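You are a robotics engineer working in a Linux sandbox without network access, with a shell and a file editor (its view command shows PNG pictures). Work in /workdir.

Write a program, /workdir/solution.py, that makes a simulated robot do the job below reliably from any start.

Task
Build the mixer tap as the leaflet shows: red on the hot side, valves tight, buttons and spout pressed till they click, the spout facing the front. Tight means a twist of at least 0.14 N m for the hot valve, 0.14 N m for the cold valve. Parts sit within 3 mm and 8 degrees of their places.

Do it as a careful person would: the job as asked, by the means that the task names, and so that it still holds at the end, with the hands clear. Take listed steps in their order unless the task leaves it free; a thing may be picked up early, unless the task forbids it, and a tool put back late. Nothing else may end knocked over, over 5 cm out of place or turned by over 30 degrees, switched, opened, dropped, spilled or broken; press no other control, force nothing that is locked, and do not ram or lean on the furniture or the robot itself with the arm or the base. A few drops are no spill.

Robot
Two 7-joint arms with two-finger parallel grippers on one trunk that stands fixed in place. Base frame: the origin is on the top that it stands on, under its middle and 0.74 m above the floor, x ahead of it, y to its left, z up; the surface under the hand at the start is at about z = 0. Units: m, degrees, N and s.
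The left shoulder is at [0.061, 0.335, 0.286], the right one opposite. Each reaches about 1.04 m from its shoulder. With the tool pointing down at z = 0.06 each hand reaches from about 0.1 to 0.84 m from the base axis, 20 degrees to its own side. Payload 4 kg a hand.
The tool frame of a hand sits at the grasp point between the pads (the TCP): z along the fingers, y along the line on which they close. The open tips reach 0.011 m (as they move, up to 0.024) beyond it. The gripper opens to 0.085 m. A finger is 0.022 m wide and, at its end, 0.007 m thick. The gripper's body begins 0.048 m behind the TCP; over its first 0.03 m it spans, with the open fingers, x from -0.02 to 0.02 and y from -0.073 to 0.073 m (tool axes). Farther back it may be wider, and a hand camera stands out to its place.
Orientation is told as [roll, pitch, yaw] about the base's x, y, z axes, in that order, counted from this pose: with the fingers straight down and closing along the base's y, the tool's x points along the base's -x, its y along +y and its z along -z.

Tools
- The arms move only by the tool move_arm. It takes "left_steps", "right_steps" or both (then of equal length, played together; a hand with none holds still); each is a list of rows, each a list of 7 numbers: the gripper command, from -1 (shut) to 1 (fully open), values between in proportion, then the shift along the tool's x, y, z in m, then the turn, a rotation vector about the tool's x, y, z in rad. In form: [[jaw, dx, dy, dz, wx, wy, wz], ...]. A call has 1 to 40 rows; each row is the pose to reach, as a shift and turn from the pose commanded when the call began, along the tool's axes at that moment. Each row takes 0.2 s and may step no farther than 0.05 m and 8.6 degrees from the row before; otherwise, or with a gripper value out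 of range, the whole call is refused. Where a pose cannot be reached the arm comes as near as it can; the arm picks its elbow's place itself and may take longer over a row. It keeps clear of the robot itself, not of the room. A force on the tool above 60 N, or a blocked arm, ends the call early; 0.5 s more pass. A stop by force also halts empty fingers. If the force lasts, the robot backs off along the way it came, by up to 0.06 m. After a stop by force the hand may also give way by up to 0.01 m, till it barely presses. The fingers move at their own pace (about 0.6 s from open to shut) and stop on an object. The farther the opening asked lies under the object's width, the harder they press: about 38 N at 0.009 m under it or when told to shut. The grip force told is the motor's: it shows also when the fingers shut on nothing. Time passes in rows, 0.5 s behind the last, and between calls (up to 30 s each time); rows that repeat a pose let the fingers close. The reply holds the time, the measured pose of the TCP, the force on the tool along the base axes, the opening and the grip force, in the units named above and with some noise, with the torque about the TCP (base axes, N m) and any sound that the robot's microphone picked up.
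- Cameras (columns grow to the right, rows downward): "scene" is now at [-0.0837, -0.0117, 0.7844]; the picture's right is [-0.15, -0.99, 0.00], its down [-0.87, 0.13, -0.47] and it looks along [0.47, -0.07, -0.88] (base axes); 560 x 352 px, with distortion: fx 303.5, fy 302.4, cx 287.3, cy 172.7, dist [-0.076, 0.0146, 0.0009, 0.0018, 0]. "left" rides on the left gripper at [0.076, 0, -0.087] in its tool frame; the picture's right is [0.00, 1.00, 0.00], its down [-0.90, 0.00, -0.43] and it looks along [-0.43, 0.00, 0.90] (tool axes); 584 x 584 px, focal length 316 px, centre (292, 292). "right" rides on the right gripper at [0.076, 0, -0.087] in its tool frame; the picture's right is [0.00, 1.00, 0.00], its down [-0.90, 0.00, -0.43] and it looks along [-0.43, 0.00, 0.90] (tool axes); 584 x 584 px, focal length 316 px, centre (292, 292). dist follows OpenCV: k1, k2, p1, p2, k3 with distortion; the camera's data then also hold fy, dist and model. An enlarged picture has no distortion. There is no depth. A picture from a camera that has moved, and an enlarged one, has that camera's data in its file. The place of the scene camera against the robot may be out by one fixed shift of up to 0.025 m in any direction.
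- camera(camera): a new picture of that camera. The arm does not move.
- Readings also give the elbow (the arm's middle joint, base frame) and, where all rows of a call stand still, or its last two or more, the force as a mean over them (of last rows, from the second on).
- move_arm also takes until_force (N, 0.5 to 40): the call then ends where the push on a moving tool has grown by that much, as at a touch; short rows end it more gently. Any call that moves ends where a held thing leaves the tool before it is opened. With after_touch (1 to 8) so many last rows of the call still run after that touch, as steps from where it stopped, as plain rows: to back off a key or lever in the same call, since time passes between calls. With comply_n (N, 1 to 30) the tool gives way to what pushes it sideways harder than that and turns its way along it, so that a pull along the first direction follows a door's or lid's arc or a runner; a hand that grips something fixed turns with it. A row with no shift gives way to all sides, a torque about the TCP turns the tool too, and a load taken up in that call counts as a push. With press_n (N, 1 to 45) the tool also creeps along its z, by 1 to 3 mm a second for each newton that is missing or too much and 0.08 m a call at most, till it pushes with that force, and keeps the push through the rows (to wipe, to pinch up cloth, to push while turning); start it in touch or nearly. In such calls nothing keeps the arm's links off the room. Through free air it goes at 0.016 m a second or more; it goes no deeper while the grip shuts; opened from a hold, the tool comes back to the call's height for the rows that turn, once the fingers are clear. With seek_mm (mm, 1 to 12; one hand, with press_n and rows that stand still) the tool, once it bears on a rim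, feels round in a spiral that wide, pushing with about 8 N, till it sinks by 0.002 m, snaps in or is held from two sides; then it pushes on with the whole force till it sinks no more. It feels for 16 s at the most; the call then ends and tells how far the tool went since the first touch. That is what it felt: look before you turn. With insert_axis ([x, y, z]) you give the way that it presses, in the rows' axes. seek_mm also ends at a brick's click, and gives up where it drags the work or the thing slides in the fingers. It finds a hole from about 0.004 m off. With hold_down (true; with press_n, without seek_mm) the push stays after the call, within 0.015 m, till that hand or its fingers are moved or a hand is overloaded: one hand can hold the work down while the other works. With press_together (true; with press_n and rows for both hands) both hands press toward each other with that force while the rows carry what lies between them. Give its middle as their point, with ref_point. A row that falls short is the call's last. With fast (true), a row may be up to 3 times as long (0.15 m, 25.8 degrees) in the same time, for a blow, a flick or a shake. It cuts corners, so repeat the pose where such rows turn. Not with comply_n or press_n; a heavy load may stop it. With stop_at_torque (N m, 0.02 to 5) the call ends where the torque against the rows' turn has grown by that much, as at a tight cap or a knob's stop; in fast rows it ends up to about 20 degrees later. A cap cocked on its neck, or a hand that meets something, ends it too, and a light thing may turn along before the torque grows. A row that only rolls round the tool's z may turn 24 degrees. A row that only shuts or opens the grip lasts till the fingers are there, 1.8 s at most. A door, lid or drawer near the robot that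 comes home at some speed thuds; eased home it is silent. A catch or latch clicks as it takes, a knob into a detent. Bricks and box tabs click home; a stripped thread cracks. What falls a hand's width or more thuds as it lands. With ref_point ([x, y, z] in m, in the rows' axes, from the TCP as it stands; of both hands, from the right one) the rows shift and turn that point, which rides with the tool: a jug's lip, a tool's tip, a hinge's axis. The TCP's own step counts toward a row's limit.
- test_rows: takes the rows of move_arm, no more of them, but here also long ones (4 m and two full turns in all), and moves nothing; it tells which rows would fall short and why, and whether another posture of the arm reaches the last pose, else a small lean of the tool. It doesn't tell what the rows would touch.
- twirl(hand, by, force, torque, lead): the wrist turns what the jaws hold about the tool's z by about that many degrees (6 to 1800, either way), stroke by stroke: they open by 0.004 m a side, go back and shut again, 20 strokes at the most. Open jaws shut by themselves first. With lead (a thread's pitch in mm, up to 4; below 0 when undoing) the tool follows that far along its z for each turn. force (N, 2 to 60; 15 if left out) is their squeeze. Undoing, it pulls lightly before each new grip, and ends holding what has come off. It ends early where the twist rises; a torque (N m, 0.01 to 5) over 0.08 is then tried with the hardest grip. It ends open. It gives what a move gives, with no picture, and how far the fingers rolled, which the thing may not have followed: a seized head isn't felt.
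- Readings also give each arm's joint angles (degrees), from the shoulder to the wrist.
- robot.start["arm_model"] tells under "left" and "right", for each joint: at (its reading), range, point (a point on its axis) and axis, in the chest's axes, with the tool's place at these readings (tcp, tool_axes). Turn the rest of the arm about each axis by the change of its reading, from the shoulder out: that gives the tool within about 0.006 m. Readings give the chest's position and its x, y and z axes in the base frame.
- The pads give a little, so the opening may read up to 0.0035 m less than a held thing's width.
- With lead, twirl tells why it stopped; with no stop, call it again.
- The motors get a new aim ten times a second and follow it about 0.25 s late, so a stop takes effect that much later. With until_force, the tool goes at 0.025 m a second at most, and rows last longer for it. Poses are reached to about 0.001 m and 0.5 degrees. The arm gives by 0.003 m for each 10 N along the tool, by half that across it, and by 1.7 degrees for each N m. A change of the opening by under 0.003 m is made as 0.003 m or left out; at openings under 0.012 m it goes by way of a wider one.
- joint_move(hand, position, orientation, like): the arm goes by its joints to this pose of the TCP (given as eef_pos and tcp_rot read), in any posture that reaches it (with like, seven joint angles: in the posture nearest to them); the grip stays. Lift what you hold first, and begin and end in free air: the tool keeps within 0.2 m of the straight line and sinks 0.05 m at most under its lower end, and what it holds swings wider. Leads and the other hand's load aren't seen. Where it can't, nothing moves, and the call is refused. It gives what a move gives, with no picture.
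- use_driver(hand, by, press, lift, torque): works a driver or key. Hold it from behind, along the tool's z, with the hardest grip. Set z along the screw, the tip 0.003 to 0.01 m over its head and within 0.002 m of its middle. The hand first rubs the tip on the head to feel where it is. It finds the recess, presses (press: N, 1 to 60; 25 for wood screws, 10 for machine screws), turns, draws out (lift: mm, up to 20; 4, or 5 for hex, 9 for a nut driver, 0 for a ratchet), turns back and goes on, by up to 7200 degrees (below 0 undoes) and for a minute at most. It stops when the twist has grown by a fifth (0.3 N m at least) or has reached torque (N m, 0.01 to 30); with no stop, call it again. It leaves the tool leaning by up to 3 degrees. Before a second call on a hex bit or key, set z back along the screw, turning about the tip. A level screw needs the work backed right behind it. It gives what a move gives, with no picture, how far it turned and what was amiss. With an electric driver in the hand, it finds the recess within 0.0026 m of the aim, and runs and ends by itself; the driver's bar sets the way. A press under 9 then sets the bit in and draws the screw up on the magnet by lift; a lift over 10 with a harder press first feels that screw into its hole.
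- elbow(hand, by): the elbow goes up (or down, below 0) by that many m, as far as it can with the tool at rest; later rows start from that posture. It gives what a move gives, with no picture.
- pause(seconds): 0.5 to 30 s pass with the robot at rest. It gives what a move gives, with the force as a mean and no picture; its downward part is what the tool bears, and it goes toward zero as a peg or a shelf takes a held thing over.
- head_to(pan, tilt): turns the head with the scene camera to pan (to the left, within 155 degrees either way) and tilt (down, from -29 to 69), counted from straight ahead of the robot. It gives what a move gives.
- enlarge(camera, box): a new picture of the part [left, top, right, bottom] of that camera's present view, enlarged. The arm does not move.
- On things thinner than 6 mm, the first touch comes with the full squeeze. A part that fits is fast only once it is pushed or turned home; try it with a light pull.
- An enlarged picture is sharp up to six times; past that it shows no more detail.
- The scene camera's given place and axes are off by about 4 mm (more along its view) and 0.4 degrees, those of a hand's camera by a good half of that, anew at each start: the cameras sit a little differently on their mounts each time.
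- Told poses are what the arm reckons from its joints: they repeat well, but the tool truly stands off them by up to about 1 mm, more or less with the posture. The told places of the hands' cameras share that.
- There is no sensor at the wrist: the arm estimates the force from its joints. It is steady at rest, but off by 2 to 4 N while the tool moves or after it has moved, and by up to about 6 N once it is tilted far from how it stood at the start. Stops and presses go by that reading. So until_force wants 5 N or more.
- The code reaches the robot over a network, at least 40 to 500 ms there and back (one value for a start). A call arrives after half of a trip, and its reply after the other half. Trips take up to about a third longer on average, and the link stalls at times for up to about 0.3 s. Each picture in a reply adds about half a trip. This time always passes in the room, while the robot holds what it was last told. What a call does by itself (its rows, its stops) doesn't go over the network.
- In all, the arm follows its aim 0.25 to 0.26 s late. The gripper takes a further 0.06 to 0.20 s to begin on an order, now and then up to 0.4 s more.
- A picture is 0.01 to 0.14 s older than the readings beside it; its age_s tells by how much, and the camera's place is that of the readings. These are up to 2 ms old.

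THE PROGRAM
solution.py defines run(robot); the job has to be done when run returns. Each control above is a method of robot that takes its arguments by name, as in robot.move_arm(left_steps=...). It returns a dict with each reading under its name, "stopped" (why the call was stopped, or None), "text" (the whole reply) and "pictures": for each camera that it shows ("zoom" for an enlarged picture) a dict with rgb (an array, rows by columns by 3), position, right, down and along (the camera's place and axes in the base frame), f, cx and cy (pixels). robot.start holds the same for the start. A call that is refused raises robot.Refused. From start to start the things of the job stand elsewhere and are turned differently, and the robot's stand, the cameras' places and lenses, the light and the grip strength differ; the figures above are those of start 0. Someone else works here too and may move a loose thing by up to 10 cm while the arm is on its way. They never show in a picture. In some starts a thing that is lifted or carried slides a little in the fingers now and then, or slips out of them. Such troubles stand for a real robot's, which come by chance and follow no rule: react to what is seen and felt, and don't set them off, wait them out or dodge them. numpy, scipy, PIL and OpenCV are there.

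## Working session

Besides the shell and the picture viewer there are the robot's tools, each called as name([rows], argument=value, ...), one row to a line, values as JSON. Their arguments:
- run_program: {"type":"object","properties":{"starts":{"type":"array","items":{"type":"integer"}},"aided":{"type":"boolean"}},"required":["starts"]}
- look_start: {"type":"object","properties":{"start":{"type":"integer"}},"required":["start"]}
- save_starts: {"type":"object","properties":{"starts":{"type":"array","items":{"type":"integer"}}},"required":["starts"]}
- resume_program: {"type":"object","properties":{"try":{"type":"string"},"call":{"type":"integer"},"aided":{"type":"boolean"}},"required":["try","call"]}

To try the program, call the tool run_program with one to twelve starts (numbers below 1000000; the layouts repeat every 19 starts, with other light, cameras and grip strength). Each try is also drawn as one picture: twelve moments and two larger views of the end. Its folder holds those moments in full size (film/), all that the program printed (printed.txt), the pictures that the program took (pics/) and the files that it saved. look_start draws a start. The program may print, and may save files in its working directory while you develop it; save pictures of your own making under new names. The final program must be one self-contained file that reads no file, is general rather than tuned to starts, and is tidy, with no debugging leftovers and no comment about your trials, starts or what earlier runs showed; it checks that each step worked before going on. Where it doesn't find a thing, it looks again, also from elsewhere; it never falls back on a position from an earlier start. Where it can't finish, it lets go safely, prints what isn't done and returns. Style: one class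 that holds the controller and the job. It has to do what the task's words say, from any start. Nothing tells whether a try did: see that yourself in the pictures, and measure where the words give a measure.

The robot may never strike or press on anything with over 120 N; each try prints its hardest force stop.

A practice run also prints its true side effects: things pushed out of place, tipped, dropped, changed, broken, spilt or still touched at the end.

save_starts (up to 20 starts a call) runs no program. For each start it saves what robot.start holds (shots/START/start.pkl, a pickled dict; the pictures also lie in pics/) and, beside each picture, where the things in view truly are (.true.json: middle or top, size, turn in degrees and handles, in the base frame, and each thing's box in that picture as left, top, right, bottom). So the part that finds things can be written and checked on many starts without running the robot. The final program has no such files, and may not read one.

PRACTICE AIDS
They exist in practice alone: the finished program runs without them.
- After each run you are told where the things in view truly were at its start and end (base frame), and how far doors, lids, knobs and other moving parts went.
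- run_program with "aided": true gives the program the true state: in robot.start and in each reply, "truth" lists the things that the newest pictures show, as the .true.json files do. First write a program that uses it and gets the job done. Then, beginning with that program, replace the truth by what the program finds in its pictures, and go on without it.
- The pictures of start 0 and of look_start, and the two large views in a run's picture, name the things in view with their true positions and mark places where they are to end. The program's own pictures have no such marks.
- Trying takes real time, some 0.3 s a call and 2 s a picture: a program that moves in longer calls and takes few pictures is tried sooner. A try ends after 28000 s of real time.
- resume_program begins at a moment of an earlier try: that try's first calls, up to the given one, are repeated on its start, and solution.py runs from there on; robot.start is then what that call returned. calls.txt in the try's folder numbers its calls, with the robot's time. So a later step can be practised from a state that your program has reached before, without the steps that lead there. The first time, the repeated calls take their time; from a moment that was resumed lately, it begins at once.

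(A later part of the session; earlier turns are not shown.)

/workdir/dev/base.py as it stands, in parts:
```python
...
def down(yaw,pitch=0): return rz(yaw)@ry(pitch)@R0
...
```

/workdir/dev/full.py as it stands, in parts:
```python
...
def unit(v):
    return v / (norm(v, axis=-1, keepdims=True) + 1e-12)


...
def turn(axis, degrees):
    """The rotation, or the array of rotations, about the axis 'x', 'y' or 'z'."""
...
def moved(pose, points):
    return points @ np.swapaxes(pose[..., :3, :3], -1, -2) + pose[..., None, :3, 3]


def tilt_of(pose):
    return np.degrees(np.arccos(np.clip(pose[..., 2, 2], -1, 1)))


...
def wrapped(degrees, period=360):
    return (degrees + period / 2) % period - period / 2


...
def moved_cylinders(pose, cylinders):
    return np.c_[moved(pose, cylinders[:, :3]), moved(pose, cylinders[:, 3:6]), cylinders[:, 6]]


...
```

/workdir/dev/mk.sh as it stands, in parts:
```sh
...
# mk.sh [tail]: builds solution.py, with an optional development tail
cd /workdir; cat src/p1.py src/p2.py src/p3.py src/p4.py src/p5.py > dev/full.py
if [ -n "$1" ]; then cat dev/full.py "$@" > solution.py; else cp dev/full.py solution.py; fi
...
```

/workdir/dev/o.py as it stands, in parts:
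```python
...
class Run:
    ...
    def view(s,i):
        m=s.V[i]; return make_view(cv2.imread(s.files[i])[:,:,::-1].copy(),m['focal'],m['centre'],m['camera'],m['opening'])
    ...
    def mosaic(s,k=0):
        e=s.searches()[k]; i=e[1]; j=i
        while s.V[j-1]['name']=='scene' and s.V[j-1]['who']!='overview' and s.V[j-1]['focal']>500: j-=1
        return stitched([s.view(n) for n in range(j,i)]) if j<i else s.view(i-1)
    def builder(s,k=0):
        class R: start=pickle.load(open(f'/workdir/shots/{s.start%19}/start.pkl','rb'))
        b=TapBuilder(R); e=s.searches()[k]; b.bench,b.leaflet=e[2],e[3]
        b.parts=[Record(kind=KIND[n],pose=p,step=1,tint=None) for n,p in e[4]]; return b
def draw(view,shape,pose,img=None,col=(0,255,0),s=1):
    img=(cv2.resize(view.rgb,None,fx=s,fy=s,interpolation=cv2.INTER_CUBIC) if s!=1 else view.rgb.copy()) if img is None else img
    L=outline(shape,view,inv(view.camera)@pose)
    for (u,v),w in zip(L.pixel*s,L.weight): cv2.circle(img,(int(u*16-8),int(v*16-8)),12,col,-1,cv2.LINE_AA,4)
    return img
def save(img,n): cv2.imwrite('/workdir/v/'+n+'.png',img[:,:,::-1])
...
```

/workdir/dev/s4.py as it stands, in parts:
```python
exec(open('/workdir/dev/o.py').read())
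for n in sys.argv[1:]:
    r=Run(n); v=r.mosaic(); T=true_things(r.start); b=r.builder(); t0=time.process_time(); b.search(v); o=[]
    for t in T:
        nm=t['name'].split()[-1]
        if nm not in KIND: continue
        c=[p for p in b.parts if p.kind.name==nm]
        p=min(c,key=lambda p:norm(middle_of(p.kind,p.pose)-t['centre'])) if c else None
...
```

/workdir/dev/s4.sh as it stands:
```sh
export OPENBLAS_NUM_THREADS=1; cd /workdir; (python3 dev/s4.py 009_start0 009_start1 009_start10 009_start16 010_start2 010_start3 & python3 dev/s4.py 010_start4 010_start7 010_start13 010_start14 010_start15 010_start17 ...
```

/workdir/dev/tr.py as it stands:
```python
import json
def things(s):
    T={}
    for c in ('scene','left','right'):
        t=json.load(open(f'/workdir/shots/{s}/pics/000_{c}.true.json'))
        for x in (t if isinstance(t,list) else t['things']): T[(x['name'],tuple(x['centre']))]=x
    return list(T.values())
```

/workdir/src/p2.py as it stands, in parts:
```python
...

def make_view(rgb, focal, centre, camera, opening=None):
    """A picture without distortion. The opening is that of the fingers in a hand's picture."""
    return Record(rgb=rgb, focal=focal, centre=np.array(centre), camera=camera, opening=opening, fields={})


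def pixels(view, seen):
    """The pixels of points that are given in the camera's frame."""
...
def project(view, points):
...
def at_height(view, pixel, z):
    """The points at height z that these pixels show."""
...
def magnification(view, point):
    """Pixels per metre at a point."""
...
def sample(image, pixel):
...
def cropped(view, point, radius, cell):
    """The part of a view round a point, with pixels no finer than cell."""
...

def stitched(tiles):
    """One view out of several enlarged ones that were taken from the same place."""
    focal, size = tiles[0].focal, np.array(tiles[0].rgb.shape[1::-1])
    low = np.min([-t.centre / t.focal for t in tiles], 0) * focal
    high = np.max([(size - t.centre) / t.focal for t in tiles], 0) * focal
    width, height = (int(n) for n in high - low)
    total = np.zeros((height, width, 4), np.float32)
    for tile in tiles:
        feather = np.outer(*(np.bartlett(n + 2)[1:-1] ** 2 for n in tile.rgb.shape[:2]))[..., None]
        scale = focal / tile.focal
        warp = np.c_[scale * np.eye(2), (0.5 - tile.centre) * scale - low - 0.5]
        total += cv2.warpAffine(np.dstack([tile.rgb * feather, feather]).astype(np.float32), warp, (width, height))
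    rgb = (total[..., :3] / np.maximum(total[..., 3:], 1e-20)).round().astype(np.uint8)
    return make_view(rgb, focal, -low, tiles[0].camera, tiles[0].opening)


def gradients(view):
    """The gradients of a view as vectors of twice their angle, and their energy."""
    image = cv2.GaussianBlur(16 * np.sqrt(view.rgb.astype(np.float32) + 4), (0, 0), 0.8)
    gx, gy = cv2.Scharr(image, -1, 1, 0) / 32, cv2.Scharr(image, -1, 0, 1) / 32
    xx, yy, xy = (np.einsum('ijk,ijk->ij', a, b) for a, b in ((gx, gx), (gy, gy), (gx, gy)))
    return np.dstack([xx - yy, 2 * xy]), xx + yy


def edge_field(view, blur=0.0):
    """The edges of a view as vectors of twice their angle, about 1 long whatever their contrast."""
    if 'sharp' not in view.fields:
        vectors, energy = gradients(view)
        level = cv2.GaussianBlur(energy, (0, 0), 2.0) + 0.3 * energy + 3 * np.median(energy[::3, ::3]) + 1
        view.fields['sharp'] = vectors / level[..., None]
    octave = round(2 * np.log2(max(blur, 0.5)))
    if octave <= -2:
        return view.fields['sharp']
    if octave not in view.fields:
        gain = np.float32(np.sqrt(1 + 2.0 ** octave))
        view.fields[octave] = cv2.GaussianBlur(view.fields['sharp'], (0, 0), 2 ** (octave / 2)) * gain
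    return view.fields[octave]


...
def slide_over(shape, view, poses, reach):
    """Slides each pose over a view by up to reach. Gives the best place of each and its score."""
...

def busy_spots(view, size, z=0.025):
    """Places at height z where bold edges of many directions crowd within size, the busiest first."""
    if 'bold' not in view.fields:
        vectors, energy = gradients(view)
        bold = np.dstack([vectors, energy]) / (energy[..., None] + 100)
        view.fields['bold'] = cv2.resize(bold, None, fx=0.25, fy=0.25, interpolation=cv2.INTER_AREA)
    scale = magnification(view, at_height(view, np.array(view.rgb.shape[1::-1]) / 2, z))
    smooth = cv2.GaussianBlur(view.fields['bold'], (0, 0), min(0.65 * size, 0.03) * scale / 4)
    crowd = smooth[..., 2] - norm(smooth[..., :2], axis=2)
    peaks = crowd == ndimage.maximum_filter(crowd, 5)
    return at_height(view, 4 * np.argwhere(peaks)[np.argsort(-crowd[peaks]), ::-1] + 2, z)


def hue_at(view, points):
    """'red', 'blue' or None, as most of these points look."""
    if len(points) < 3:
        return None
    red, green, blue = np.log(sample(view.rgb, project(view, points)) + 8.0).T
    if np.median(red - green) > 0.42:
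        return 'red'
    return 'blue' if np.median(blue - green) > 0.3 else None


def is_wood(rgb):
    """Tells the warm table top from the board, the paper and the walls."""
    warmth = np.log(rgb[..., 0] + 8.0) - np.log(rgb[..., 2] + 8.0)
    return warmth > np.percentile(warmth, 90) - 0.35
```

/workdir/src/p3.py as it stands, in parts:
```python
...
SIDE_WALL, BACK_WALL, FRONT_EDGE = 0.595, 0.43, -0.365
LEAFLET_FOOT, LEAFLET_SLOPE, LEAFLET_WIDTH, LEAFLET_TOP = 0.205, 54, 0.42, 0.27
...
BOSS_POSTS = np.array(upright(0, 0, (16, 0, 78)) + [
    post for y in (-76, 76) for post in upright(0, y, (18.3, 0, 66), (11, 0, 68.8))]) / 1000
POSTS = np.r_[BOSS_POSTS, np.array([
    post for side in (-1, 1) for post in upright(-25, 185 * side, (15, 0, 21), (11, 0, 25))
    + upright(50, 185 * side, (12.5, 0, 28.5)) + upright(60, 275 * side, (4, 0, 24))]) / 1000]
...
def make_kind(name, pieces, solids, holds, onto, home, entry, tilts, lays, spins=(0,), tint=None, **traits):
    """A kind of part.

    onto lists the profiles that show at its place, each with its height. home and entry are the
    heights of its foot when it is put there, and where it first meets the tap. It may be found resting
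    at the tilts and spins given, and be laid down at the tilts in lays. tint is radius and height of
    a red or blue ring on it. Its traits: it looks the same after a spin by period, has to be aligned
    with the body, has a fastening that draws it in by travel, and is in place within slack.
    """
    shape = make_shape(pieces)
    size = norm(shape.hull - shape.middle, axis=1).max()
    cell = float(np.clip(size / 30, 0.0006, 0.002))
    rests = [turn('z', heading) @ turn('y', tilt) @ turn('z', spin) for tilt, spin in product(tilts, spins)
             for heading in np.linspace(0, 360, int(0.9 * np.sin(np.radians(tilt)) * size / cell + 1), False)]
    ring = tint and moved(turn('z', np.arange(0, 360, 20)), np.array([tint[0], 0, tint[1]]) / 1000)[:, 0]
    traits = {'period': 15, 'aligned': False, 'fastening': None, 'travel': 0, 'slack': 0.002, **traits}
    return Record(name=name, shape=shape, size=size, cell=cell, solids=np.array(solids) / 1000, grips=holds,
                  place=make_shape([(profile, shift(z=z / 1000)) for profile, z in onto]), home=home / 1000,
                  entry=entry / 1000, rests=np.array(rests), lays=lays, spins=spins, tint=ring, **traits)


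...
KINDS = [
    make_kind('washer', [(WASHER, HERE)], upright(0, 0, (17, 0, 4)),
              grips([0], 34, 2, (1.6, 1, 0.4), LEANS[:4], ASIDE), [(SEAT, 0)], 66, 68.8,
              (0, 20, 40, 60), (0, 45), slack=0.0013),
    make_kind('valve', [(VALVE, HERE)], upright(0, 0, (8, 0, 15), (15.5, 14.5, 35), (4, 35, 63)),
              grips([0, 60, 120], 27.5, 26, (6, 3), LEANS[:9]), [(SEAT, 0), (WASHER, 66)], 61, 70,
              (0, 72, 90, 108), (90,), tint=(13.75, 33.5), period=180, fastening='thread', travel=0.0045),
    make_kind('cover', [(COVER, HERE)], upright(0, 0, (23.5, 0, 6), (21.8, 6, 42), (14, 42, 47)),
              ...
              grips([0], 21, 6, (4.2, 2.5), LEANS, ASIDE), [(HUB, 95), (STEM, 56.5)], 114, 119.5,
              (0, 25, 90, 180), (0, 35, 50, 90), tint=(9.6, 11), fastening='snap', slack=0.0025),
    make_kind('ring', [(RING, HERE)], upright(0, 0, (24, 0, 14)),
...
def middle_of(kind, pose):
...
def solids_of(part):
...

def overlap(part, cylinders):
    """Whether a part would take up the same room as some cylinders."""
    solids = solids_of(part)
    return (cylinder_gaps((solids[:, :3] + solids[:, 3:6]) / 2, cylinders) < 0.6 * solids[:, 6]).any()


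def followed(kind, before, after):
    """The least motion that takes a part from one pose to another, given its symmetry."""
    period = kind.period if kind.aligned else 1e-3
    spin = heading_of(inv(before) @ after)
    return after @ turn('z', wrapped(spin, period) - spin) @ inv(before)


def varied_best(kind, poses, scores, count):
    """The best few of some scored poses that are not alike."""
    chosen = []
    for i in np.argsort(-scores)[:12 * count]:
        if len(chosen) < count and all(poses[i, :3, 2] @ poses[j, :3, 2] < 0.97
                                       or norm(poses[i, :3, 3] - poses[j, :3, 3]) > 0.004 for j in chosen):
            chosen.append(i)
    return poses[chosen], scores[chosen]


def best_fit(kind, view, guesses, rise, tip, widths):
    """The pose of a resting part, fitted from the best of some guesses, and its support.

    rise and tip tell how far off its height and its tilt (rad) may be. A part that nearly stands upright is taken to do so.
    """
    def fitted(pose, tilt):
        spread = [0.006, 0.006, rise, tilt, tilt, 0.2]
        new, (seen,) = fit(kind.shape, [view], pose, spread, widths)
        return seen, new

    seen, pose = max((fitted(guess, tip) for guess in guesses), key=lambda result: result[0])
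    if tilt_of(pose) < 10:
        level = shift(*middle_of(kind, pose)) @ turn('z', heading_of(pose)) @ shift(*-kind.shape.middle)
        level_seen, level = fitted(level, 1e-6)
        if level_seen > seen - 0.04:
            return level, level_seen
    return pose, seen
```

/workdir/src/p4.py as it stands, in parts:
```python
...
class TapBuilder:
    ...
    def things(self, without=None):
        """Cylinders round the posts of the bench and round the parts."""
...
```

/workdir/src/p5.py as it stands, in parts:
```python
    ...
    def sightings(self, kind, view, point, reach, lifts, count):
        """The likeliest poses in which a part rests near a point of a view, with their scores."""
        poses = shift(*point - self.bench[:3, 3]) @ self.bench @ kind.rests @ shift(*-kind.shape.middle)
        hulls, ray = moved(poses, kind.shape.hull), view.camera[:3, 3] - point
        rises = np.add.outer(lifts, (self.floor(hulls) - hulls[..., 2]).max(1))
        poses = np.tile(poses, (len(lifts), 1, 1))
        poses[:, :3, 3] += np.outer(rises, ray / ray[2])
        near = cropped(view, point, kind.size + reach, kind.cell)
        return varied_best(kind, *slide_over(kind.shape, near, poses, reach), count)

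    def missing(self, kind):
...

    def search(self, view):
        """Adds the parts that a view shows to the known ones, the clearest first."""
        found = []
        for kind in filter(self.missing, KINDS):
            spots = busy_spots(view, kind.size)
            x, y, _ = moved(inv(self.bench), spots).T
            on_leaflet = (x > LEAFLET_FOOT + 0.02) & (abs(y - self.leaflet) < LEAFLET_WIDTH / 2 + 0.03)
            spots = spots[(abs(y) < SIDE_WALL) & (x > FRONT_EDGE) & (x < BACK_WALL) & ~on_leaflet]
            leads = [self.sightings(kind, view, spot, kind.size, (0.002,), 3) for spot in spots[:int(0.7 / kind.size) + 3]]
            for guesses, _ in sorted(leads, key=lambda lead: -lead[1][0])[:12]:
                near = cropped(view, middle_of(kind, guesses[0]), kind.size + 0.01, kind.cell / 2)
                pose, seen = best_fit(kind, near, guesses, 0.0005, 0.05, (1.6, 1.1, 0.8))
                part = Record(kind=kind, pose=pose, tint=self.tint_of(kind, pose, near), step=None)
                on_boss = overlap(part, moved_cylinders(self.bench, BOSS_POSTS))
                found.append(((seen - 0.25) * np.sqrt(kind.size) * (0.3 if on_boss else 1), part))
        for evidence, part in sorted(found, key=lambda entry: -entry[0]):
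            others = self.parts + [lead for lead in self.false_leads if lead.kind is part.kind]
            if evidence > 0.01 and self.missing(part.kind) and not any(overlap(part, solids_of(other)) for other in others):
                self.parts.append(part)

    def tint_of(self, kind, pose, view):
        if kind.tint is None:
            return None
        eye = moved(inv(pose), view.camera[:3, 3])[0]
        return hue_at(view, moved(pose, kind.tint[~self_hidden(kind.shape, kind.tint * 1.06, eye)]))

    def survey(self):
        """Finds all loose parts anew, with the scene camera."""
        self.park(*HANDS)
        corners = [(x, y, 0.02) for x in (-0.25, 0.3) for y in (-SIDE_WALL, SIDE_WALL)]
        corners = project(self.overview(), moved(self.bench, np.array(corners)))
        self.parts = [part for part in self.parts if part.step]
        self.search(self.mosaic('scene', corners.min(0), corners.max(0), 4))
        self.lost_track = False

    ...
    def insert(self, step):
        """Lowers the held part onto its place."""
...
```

View /workdir/v/a.png

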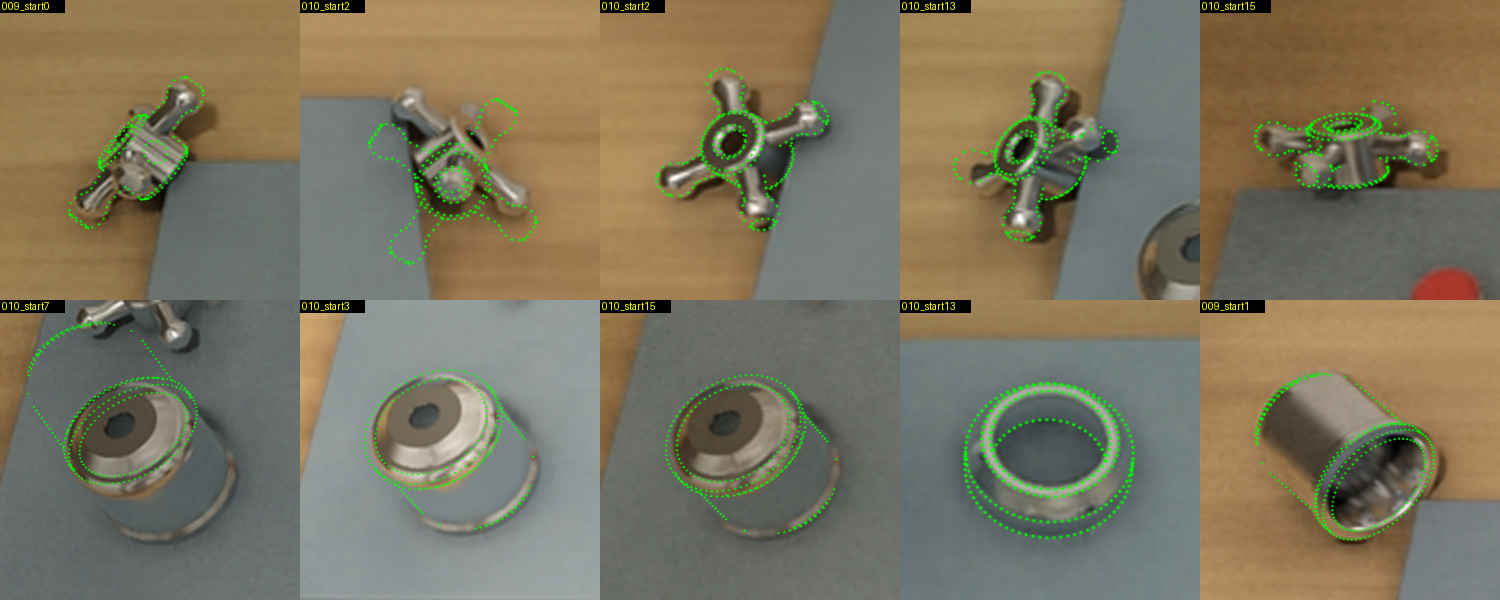

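```bash
cd /workdir; python3 - <<'EOF'
p=open('src/p2.py').read()
old=p[p.index('def busy_spots'):p.index("def is_wood")]
new='''def busy_spots(view, size, z=0.025):
    """Places at height z where bold edges of many directions crowd within size, and how densely."""
    if 'bold' not in view.fields:
        vectors, energy = gradients(view)
        bold = np.dstack([vectors, energy]) / (energy[..., None] + 100)
        view.fields['bold'] = cv2.resize(bold, None, fx=0.25, fy=0.25, interpolation=cv2.INTER_AREA)
    scale = magnification(view, at_height(view, np.array(view.rgb.shape[1::-1]) / 2, z))
    smooth = cv2.GaussianBlur(view.fields['bold'], (0, 0), 0.4 * size * scale / 4)
    crowd = smooth[..., 2] - norm(smooth[..., :2], axis=2)
    peaks = crowd == ndimage.maximum_filter(crowd, int(size * scale / 4) + 3)
    return at_height(view, 4 * np.argwhere(peaks)[:, ::-1] + 2, z), crowd[peaks] / crowd.max()


def hue_at(view, points):
    """'red' or 'blue' if many of these points look so, else None."""
    if len(points) < 3:
        return None
    red, green, blue = np.log(sample(view.rgb, project(view, points)) + 8.0).T
    shares = {'red': np.mean(red - green > 0.55), 'blue': np.mean(blue - red > 0.45)}
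    return max(shares, key=shares.get) if max(shares.values()) > 0.25 else None


'''
p=p.replace(old,new)
open('src/p2.py','w').write(p)

p=open('src/p5.py').read()
old=p[p.index("            spots = busy_spots"):p.index("        for evidence, part in")]
new='''            spots, crowd = busy_spots(view, min(kind.size, 0.06))
            x, y, _ = moved(inv(self.bench), spots).T
            on_leaflet = (x > LEAFLET_FOOT + 0.02) & (abs(y - self.leaflet) < LEAFLET_WIDTH / 2 + 0.03)
            crowd *= (abs(y) < SIDE_WALL) & (x > FRONT_EDGE) & (x < BACK_WALL) & ~on_leaflet
            leads = [(*self.sightings(kind, view, spots[i], 0.8 * kind.size, (0.002,), 4), crowd[i])
                     for i in np.argsort(-crowd)[:int(0.7 / kind.size) + 3] if crowd[i]]
            for guesses, _, clutter in sorted(leads, key=lambda lead: -lead[1][0] - 0.2 * lead[2])[:12]:
                near = cropped(view, middle_of(kind, guesses[0]), kind.size + 0.01, kind.cell / 2)
                pose, seen = best_fit(kind, near, guesses, 0.0005, 0.05, (1.6, 1.1, 0.8))
                part = Record(kind=kind, pose=pose, tint=self.tint_of(kind, pose, near), step=None, sure=False)
                on_boss = overlap(part, moved_cylinders(self.bench, BOSS_POSTS))
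                found.append(((seen + 0.15 * clutter - 0.26) * np.sqrt(kind.size) * (0.15 if on_boss else 1), part))
'''
p=p.replace(old,new)
p=p.replace("if evidence > 0.01 and","if evidence > 0 and")
p=p.replace("kind.tint * 1.06, eye","kind.tint, eye")
p=p.replace("""        return varied_best(kind, *slide_over(kind.shape, near, poses, reach), count)
""","""        poses, scores = slide_over(kind.shape, near, poses, reach)
        return varied_best(kind, poses, scores * (1 + favour(poses)), count)
""")
open('src/p5.py','w').write(p)

p=open('src/p3.py').read()
p=p.replace('''def varied_best(''','''def favour(poses):
    """A head start for the poses in which parts rest most often: upright, or else lying or upside down."""
    tilt = tilt_of(poses)
    return 0.05 * (tilt < 8) + 0.04 * (abs(wrapped(tilt, 90)) < 8)


def varied_best(''')
p=p.replace("for guess in guesses), key=lambda result: result[0])","for guess in guesses), key=lambda result: result[0] + favour(result[1]))")
p=p.replace("""    ring = tint and moved(turn('z', np.arange(0, 360, 20)), np.array([tint[0], 0, tint[1]]) / 1000)[:, 0]
""","""    rings = tint and moved(turn('z', np.arange(0, 360, 20)), np.insert(tint, 1, 0, 1) / 1000).reshape(-1, 3)
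""").replace("tint=ring,","tint=rings,").replace("tint is radius and height of\n    a red or blue ring on it.","tint lists radius and height of\n    rings just over its red or blue.")
p=p.replace("tint=(13.75, 33.5)","tint=[(9, 35.7), (14.5, 33.5)]").replace("tint=(9.6, 11)","tint=[(5, 12.7), (10.9, 10.6)]")
open('src/p3.py','w').write(p)
EOF
bash dev/s4.sh
```

```text
010_start4 20s []
010_start7 18s ['valve cover e144 t178/0 None']
010_start13 18s []
010_start14 14s []
010_start15 18s ['valve cover e9 t175/0 None', 'cross handle e387 t45/32 None']
010_start17 17s []
009_start0 20s ['cross handle e33 t177/45 None']
009_start1 16s ['valve cover e13 t84/90 None', 'valve cover e16 t0/0 None', 'cold button e100 t0/0 blue', 'spout e137 t93/90 None']
009_start10 16s []
009_start16 18s ['spout e134 t92/90 None']
010_start2 20s ['cross handle e13 t16/13 None', 'cross handle e34 t44/37 None']
010_start3 18s ['valve cover e10 t0/22 None']
```

```bash
cd /workdir; export OPENBLAS_NUM_THREADS=1; cat > dev/s5.py <<'EOF'
exec(open('/workdir/dev/o.py').read())
ims=[]
for n in sys.argv[1:]:
    r=Run(n); v=r.mosaic(); b=r.builder(); b.search(v); img=v.rgb.copy()
    for p in b.parts: draw(v,p.kind.shape,p.pose,img); u=project(v,middle_of(p.kind,p.pose)); cv2.putText(img,p.kind.name,(int(u[0])+20,int(u[1])-20),0,0.5,(255,255,0))
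    s,c=busy_spots(v,0.06)
    for i,j in enumerate(np.argsort(-c)[:14]): u=project(v,s[j]); cv2.putText(img,str(i),(int(u[0]),int(u[1])),0,0.6,(255,0,255),2)
    w=img.shape[1]; ims.append(img[30:520,w//2-620:w//2+620])
save(np.vstack(ims),'a')
EOF
python3 dev/s5.py 009_start1 010_start7 010_start15
```

```text
(no output)
```

View /workdir/v/a.png

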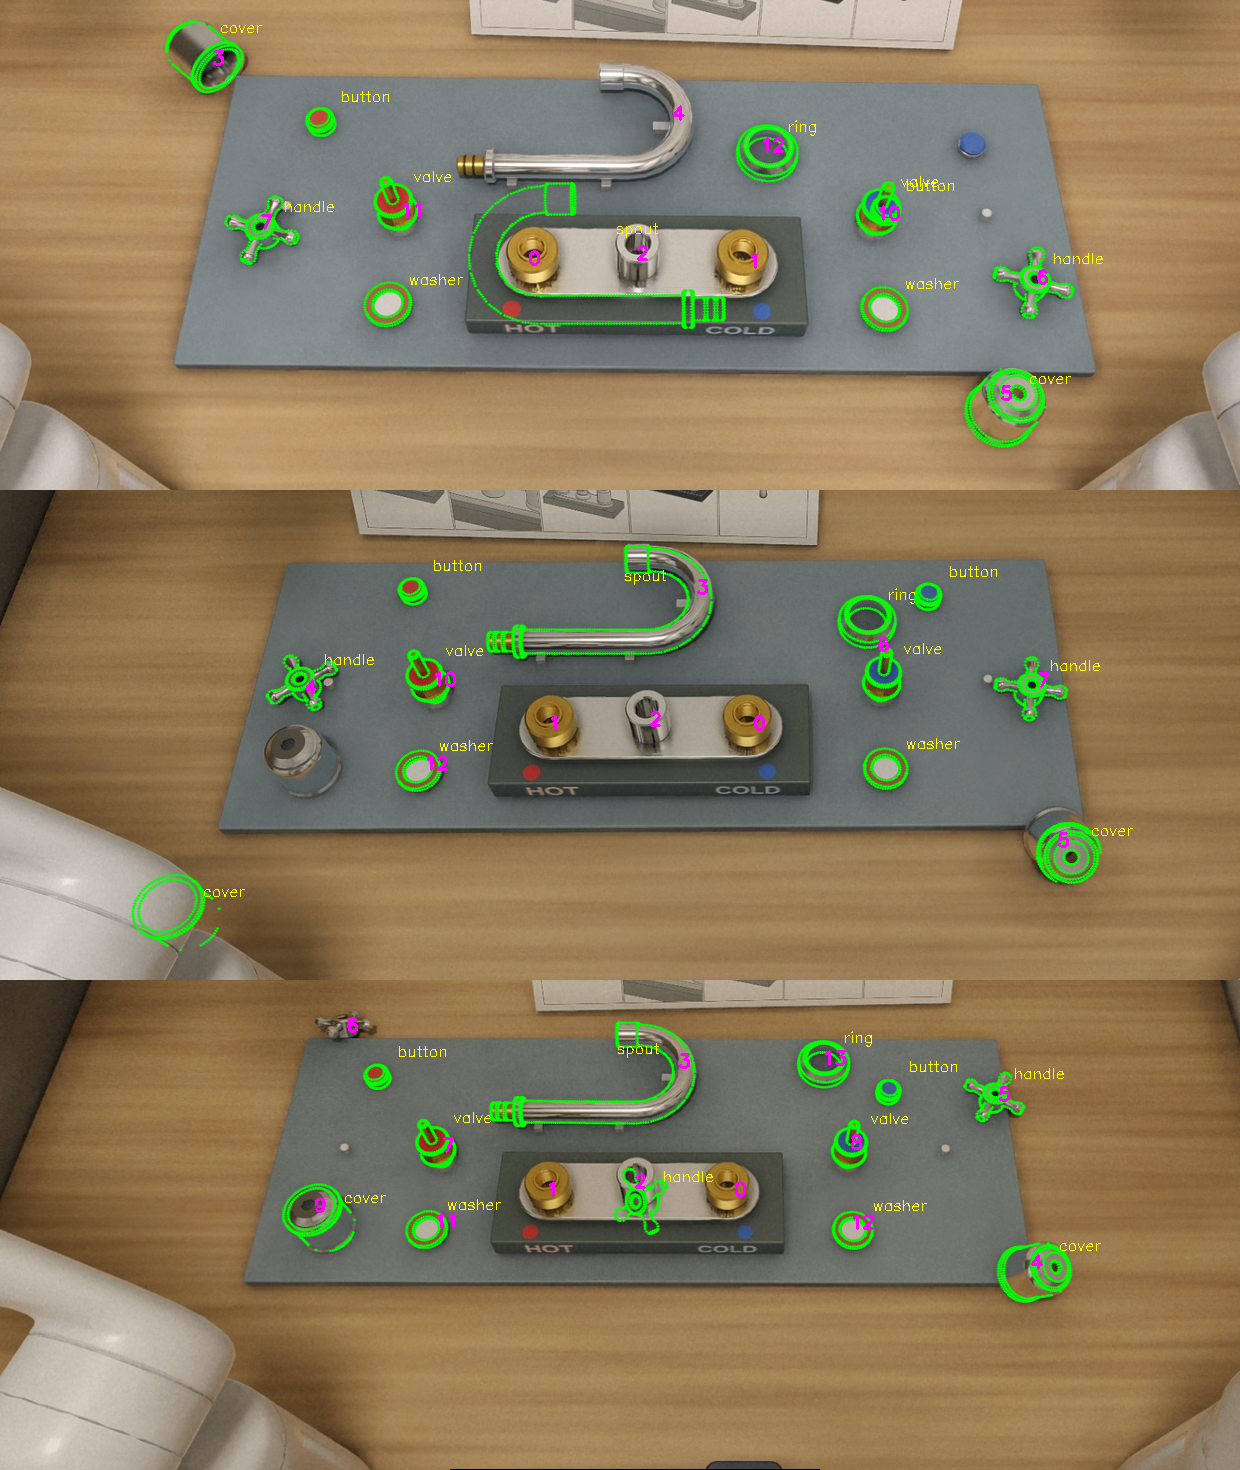

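```bash
cd /workdir; python3 - <<'EOF'
p=open('src/p2.py').read()
p=p.replace('''def make_view(rgb, focal, centre, camera, opening=None):
    """A picture without distortion. The opening is that of the fingers in a hand's picture."""
''','''def make_view(rgb, focal, centre, camera, opening=None):
    """A picture without distortion. The opening is that of the fingers in a hand's picture.

    Where the picture has a fourth channel and that is 0, its edges are ignored.
    """
''')
p=p.replace('''def stitched(''','''def blank_out(view, cylinders):
    """Has the edges ignored where these cylinders show in a view."""
    if view.rgb.shape[2] == 3:
        view.rgb = np.dstack([view.rgb, np.ones_like(view.rgb[..., 0])])
    circle = moved(turn('z', np.arange(0, 360, 20)), np.array([1.0, 0, 0]))[:, 0, :2]
    mask = view.rgb[..., 3].copy()
    for a, b, radius in zip(cylinders[:, :3], cylinders[:, 3:6], cylinders[:, 6] + 0.003):
        rim = radius * circle @ np.linalg.svd([b - a])[2][1:]
        ends = np.r_[a + rim - 0.002 * unit(b - a), b + rim + 0.002 * unit(b - a)]
        if (magnification(view, ends) > 0).all():
            cv2.fillConvexPoly(mask, cv2.convexHull(project(view, ends).astype(np.int32)), 0)
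    view.rgb[..., 3], view.fields = mask, {}


def stitched(''')
old=p[p.index('    image = cv2.GaussianBlur(16'):p.index("def edge_field")]
new='''    image = cv2.GaussianBlur(16 * np.sqrt(view.rgb[..., :3].astype(np.float32) + 4), (0, 0), 0.8)
    gx, gy = cv2.Scharr(image, -1, 1, 0) / 32, cv2.Scharr(image, -1, 0, 1) / 32
    xx, yy, xy = (np.einsum('ijk,ijk->ij', a, b) for a, b in ((gx, gx), (gy, gy), (gx, gy)))
    return np.dstack([xx - yy, 2 * xy]) * view.rgb[..., 3:].min(2, initial=1, keepdims=True), xx + yy


'''
p=p.replace(old,new)
p=p.replace("bold = np.dstack([vectors, energy])","bold = np.dstack([vectors, norm(vectors, axis=2)])")
p=p.replace("project(view, points)) + 8.0).T","project(view, points))[:, :3] + 8.0).T")
open('src/p2.py','w').write(p)

p=open('src/p5.py').read()
old=p[p.index("    def search"):p.index("    def tint_of")]
new='''    def leads_for(self, kind, view):
        """Parts of one kind that a view may show, each with the evidence for it."""
        spots, crowd = busy_spots(view, min(kind.size, 0.06))
        x, y, _ = moved(inv(self.bench), spots).T
        on_leaflet = (x > LEAFLET_FOOT + 0.02) & (abs(y - self.leaflet) < LEAFLET_WIDTH / 2 + 0.03)
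        crowd *= (abs(y) < SIDE_WALL) & (x > FRONT_EDGE) & (x < BACK_WALL) & ~on_leaflet
        leads = [(*self.sightings(kind, view, spots[i], kind.size, (0.002,), 4), crowd[i])
                 for i in np.argsort(-crowd)[:int(0.4 / kind.size) + 2] if crowd[i]]
        for guesses, _, clutter in sorted(leads, key=lambda lead: -lead[1][0] - 0.2 * lead[2])[:7]:
            near = cropped(view, middle_of(kind, guesses[0]), kind.size + 0.01, kind.cell / 2)
            pose, seen = best_fit(kind, near, guesses, 0.0005, 0.05, (1.6, 1.1, 0.8))
            if not any(lead.kind is kind and norm(middle_of(kind, lead.pose) - middle_of(kind, pose)) < 0.012
                       for lead in self.false_leads):
                yield Record(kind=kind, pose=pose, tint=self.tint_of(kind, pose, near), step=None, sure=False,
                             evidence=(seen + 0.15 * clutter - 0.26) * np.sqrt(kind.size))

    def search(self, view):
        """Adds the parts that a view shows to the known ones: first the clear ones, then the faint."""
        for part in self.parts:
            blank_out(view, solids_of(part))
        for bar in (0.05, 0):
            leads = [lead for kind in KINDS if self.missing(kind) for lead in self.leads_for(kind, view)]
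            for part in sorted(leads, key=lambda lead: -lead.evidence):
                unclaimed = sample(view.rgb, project(view, moved(part.pose, part.kind.shape.hull)))[:, 3].mean()
                if part.evidence > bar and unclaimed > 0.5 and self.missing(part.kind):
                    self.parts.append(part)
                    blank_out(view, solids_of(part))

'''
p=p.replace(old,new)
p=p.replace("""        self.search(self.mosaic('scene', corners.min(0), corners.max(0), 4))
""","""        view = self.mosaic('scene', corners.min(0), corners.max(0), 4)
        blank_out(view, moved_cylinders(self.bench, BOSS_POSTS))
        self.search(view)
""")
p=p.replace("""        for part in self.parts:
            blank_out(view, solids_of(part))
""","""        blank_out(view, self.things()[len(POSTS):])
""")
open('src/p5.py','w').write(p)
p=open('src/p3.py').read()
old=p[p.index('def overlap'):p.index("def followed")]
p=p.replace(old,'')
open('src/p3.py','w').write(p)
EOF
sed -i 's/b.search(v)/blank_out(v,moved_cylinders(b.bench,BOSS_POSTS)); b.search(v)/' dev/s4.py dev/s5.py; sed -i 's/img=v.rgb.copy()/img=v.rgb[...,:3].copy()/' dev/s5.py; sed -i 's/cv2.resize(view.rgb,None/cv2.resize(view.rgb[...,:3],None/; s/else view.rgb.copy())/else view.rgb[...,:3].copy())/' dev/o.py; bash dev/s4.sh
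```

```text
010_start4 17s ['cross handle e639 t0/0 None', 'valve cover e295 t178/16 None', 'hot button e284 t0/0 None', 'cold button e304 t0/0 None', 'spout e173 t91/90 None']
010_start7 12s ['fibre washer e371 t0/0 None', 'valve cover e209 t25/0 None', 'valve cover e249 t178/42 None', 'cold button e273 t0/0 None']
010_start13 11s ['valve cover e209 t178/0 None', 'cross handle e644 t0/31 None', 'hot button e183 t0/0 None', 'cold button e477 t0/0 None']
010_start14 11s ['valve cover e262 t178/0 None', 'cross handle e668 t0/42 None', 'valve cover e191 t177/0 None', 'hot button e270 t0/0 None', 'cold button e292 t0/0 None']
010_start15 16s ['valve cover e213 t178/0 None', 'cross handle e636 t0/32 None', 'valve cover e266 t178/23 None', 'cold button e486 t0/0 red']
010_start17 17s ['valve cover e470 t0/21 None', 'fibre washer e373 t0/0 None', 'cross handle e670 t0/32 None', 'hot button e257 t0/0 None', 'cold button e286 t0/0 None']
009_start0 18s ['cross handle e699 t0/45 None', 'fibre washer e373 t0/0 None', 'valve cover e414 t0/0 None', 'hot button e267 t0/0 None', 'cold button e294 t0/0 None']
009_start1 13s ['valve cover e375 t178/90 None', 'valve cover e16 t0/0 None', 'hot button e293 t0/0 None', 'cold button e297 t0/0 None', 'spout e137 t93/90 None']
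009_start10 12s ['valve cover e359 t178/90 None', 'cross handle e702 t0/36 None', 'valve cover e183 t178/16 None', 'hot button e266 t0/0 None', 'cold button e289 t0/0 None']
009_start16 9s ['valve cover e367 t178/90 None', 'valve cover e243 t178/90 None', 'hot button e294 t0/0 None', 'cold button e292 t0/0 None']
010_start2 17s ['valve cover e250 t24/0 None', 'cross handle e13 t13/13 None', 'valve cover e228 t178/0 None', 'cross handle e705 t16/37 None', 'cold button e474 t0/0 None']
010_start3 17s ['valve cover e210 t25/0 None', 'cross handle e652 t0/0 None', 'valve cover e244 t177/22 None', 'hot button e74 t25/0 red', 'cold button e256 t0/0 None']
```

```bash
cd /workdir; ls; ls dev src runs; wc -l src/*.py; cat src/p1.py
```

```text
__pycache__
dev
mont.py
pics
runs
shots
solution.py
src
start0
v
dev:
base.py
e1.py
e2.py
e3.py
e4.py
e5.py
e6.py
e7.py
full.py
k0.py
log.py
mk.sh
mod.py
o.py
off.py
s1.py
s2.py
s3.py
s4.py
s4.sh
s5.py
t1.py
t2.py
tr.py
vis.py

runs:
002_start0
003_start0
004_start5
005_start11
005_start8
005_start9
006_start11
006_start12
006_start6
006_start8
007_start12
008_start12
009_start0
009_start1
009_start10
009_start16
010_start13
010_start14
010_start15
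010_start17
010_start2
010_start3
010_start4
010_start7

src:
p1.py
p2.py
p3.py
p4.py
p5.py
  191 src/p1.py
  320 src/p2.py
  189 src/p3.py
  345 src/p4.py
  450 src/p5.py
 1495 total
"""Builds the mixer tap that the leaflet shows.

Parts are found by fitting their drawn edges to the pictures, taken with a grasp that is planned
for wherever they lie, and put home by sight and touch. Each one is looked at again before the
next step begins.

Poses are 4 x 4 matrices. Lengths are in m and angles in degrees; the drawings of parts are in mm.
A RuntimeError stands for a setback from which a step may start over.
"""
from contextlib import suppress
from itertools import dropwhile, product
from types import SimpleNamespace as Record

import cv2
import numpy as np
from numpy.linalg import inv, norm
from scipy import ndimage
from scipy.spatial.transform import Rotation


# ---------------------------------------------------------------------------------- geometry

def unit(v):
    return v / (norm(v, axis=-1, keepdims=True) + 1e-12)


def shift(x=0.0, y=0.0, z=0.0):
    pose = np.eye(4)
    pose[:3, 3] = x, y, z
    return pose


def turn(axis, degrees):
    """The rotation, or the array of rotations, about the axis 'x', 'y' or 'z'."""
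    angle = np.radians(degrees)
    i, j = {'x': (1, 2), 'y': (2, 0), 'z': (0, 1)}[axis]
    pose = np.zeros(np.shape(angle) + (4, 4)) + np.eye(4)
    pose[..., i, i] = pose[..., j, j] = np.cos(angle)
    pose[..., j, i], pose[..., i, j] = np.sin(angle), -np.sin(angle)
    return pose


def as_pose(step):
    """The pose of a shift and a rotation vector (rad)."""
    pose = shift(*step[:3])
    pose[:3, :3] = cv2.Rodrigues(np.array(step[3:6], float))[0]
    return pose


def as_step(pose):
    return np.r_[pose[:3, 3], Rotation.from_matrix(pose[:3, :3]).as_rotvec()]


def apart(a, b):
    """The distance and the angle between two poses."""
    step = as_step(inv(a) @ b)
    return norm(step[:3]), np.degrees(norm(step[3:]))


def moved(pose, points):
    return points @ np.swapaxes(pose[..., :3, :3], -1, -2) + pose[..., None, :3, 3]


def tilt_of(pose):
    return np.degrees(np.arccos(np.clip(pose[..., 2, 2], -1, 1)))


def heading_of(pose):
    return np.degrees(np.arctan2(pose[1, 0] - pose[0, 1], pose[0, 0] + pose[1, 1]))


def wrapped(degrees, period=360):
    return (degrees + period / 2) % period - period / 2


def cylinder_gaps(points, cylinders):
    """Distances from points to the nearest of some cylinders, each a row of end, end, radius."""
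    middle, span = (cylinders[:, :3] + cylinders[:, 3:6]) / 2, cylinders[:, 3:6] - cylinders[:, :3]
    axis = unit(span)
    along = points @ axis.T - (middle * axis).sum(1)
    square = (points ** 2).sum(-1)[..., None] - 2 * points @ middle.T + (middle ** 2).sum(1)
    side = np.sqrt(np.maximum(square - along ** 2, 0)) - cylinders[:, 6]
    end = abs(along) - norm(span, axis=1) / 2
    outside = np.hypot(np.maximum(side, 0), np.maximum(end, 0))
    return (outside + np.minimum(np.maximum(side, end), 0)).min(-1, initial=1.0)


def moved_cylinders(pose, cylinders):
    return np.c_[moved(pose, cylinders[:, :3]), moved(pose, cylinders[:, 3:6]), cylinders[:, 6]]


# --------------------------------------------------------------------------------- the robot

HANDS = {'left': 1, 'right': -1}
DOWN = turn('y', 180)
SHOULDER, UPPER_ARM, FOREARM, WRIST_TO_TCP = np.array([0.06, 0.33, 0.285]), 0.4208, 0.3143, 0.3095
JOINT_LOW = np.array([-160, -115, -160, 20, -160, -108, -163])
JOINT_HIGH = np.array([160, 115, 160, 139, 160, 108, 163])
SWIVELS = np.array([0, -15, 15, -32, 32, -55, 55])
FULLY_OPEN = 0.085
HAND_CAMERA = shift(0.0758, 0, -0.0866) @ turn('y', -25.51) @ turn('z', 90)
TRUNK = np.array([[0, 0, 0, -0.05, 0, 0.85, 0.07],
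                  [0.06, 0.33, 0, 0.06, 0.33, 0.34, 0.06],
                  [0.06, -0.33, 0, 0.06, -0.33, 0.34, 0.06]])


def mirrored(hand, pose):
    """The right arm is the mirror image of the left one."""
    mirror = np.diag([1.0, HANDS[hand], 1.0, 1.0])
    return mirror @ pose @ mirror


def links(hand, joints):
    """The poses of shoulder, elbow, wrist and tool at these joint angles."""
    j = np.moveaxis(joints, -1, 0)
    shoulder = shift(*SHOULDER) @ turn('z', -j[0]) @ turn('y', j[1]) @ turn('z', j[2])
    elbow = shoulder @ shift(z=UPPER_ARM) @ turn('y', j[3])
    wrist = elbow @ shift(z=FOREARM) @ turn('z', j[4]) @ turn('y', j[5]) @ turn('z', j[6] + 180)
    return [mirrored(hand, link) for link in (shoulder, elbow, wrist, wrist @ shift(z=WRIST_TO_TCP))]


def zyz_angles(pose):
    return np.stack([np.degrees(np.arctan2(pose[..., 1, 2], pose[..., 0, 2])), tilt_of(pose),
                     np.degrees(np.arctan2(pose[..., 2, 1], -pose[..., 2, 0]))], -1)


def postures(hand, tools):
    """For each tool pose, the joint angles of several postures and their strain (inf: no reach)."""
    tools = mirrored(hand, tools)[:, None]
    x, y, z = np.moveaxis(tools[..., :3, 3] - WRIST_TO_TCP * tools[..., :3, 2] - SHOULDER, -1, 0)
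    cosine = (x * x + y * y + z * z - UPPER_ARM ** 2 - FOREARM ** 2) / (2 * UPPER_ARM * FOREARM)
    bend = np.arccos(np.clip(cosine, -1, 1))
    lead = np.arctan2(FOREARM * np.sin(bend), UPPER_ARM + FOREARM * np.cos(bend))
    upper = (turn('z', np.degrees(np.arctan2(y, x))) @ turn('y', np.degrees(np.arctan2(np.hypot(x, y), z)))
             @ turn('z', SWIVELS) @ turn('y', -np.degrees(lead)))
    bend = np.degrees(bend) + 0 * SWIVELS
    shoulder = zyz_angles(upper)
    shoulder = np.where(abs(shoulder[..., 2:]) > 90, shoulder * [1, -1, 1] + [180, 0, 180], shoulder)
    wrist = zyz_angles(np.swapaxes(upper @ turn('y', bend), -1, -2) @ tools) - [0, 0, 180]
    joints = np.concatenate([shoulder * [-1, 1, 1], bend[..., None], wrist], -1)
    joints = wrapped(np.concatenate([joints, joints * [1, 1, 1, 1, 1, -1, 1] + [0, 0, 0, 0, 180, 0, 180]], 1))
    room = np.minimum(joints - JOINT_LOW, JOINT_HIGH - joints)
    strain = (0.4 * abs(np.tile(SWIVELS, 2)) + np.maximum([20, 20, 20, 5, 50, 15, 20] - room, 0).sum(-1)
              + 2 * np.maximum(18 - abs(joints[..., 5]), 0))
    return joints, np.where(room.min(-1) > 0, strain, np.inf)


def arm_spheres(hand, joints):
    """Spheres (centres, radii) round the upper arm and the forearm."""
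    shoulder, elbow = links(hand, joints)[:2]
    marks = np.outer([0.5, 0.75, 1], [0, 0, 1])
    return np.concatenate([moved(shoulder, marks * UPPER_ARM), moved(elbow, marks * FOREARM)], -2), 0.075


def tip_reach(opening):
    """How far the fingertips stand beyond the TCP."""
    return 0.011 + (np.sqrt(0.057 ** 2 - (opening / 2 - 0.0049) ** 2) - 0.0428) * 13 / 14


def hand_spheres(opening, fingers=True):
    """Spheres (centres, radii) that make up the hand, in the tool frame."""
    half, tip = 500 * opening, 1000 * tip_reach(opening)
    balls = [(0, 0, -z, 50) for z in (180, 220, 265, 310)] + [(0, 0, -105, 43), (0, 0, -140, 45)]
    balls += [(0, y, -68, 21) for y in (-22, 0, 22)] + [(55, y, -145, 27) for y in (-25, 0, 25)]
    balls += [(78, 0, -95, 24), (48, 0, -110, 24), (-40, 0, -90, 22)]
    for x, side in product((-7, 7), (-1, 1)):
        balls += [(x, side * (48 + half / 4), -62, 16), (x, side * (34 + half * 0.6), -44, 13),
                  (x, side * (half + 16), tip - 50, 12)]
    if fingers:
        for x, side in product((-1, 0, 1), (-1, 1)):
            balls += [(11 * x, side * (half + y), tip, 0) for y in (0, 7)]
            balls += [((11 - r) * x, side * (half + r), tip - back, r)
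                      for back, r in ((4, 3.5), (11, 4), (19, 5), (28, 6.5), (38, 8.5))]
    balls = np.array(balls) / 1000
    return balls[:, :3], balls[:, 3]


def behind_fingers(points, opening):
    """Which of these points, in the hand camera's frame, the fingers hide."""
    half, tip = opening / 2, tip_reach(opening)
    eye = HAND_CAMERA[:3, 3]
    rays = points @ HAND_CAMERA[:3, :3].T + 1e-9
    rays[:, 1] = abs(rays[:, 1])
    hidden = np.zeros(len(points), bool)
    for low, high in (((-0.012, half - 0.0005, tip - 0.04), (0.012, half + 0.011, tip + 0.001)),
                      ((-0.021, half - 0.004, -0.07), (0.021, half + 0.035, tip - 0.036)),
                      ((-0.021, -0.001, -0.1), (0.021, 0.075, -0.046))):
        a, b = (low - eye) / rays, (high - eye) / rays
        hidden |= np.minimum(a, b).max(1) < np.minimum(np.maximum(a, b).min(1), 1.02)
    return hidden
```

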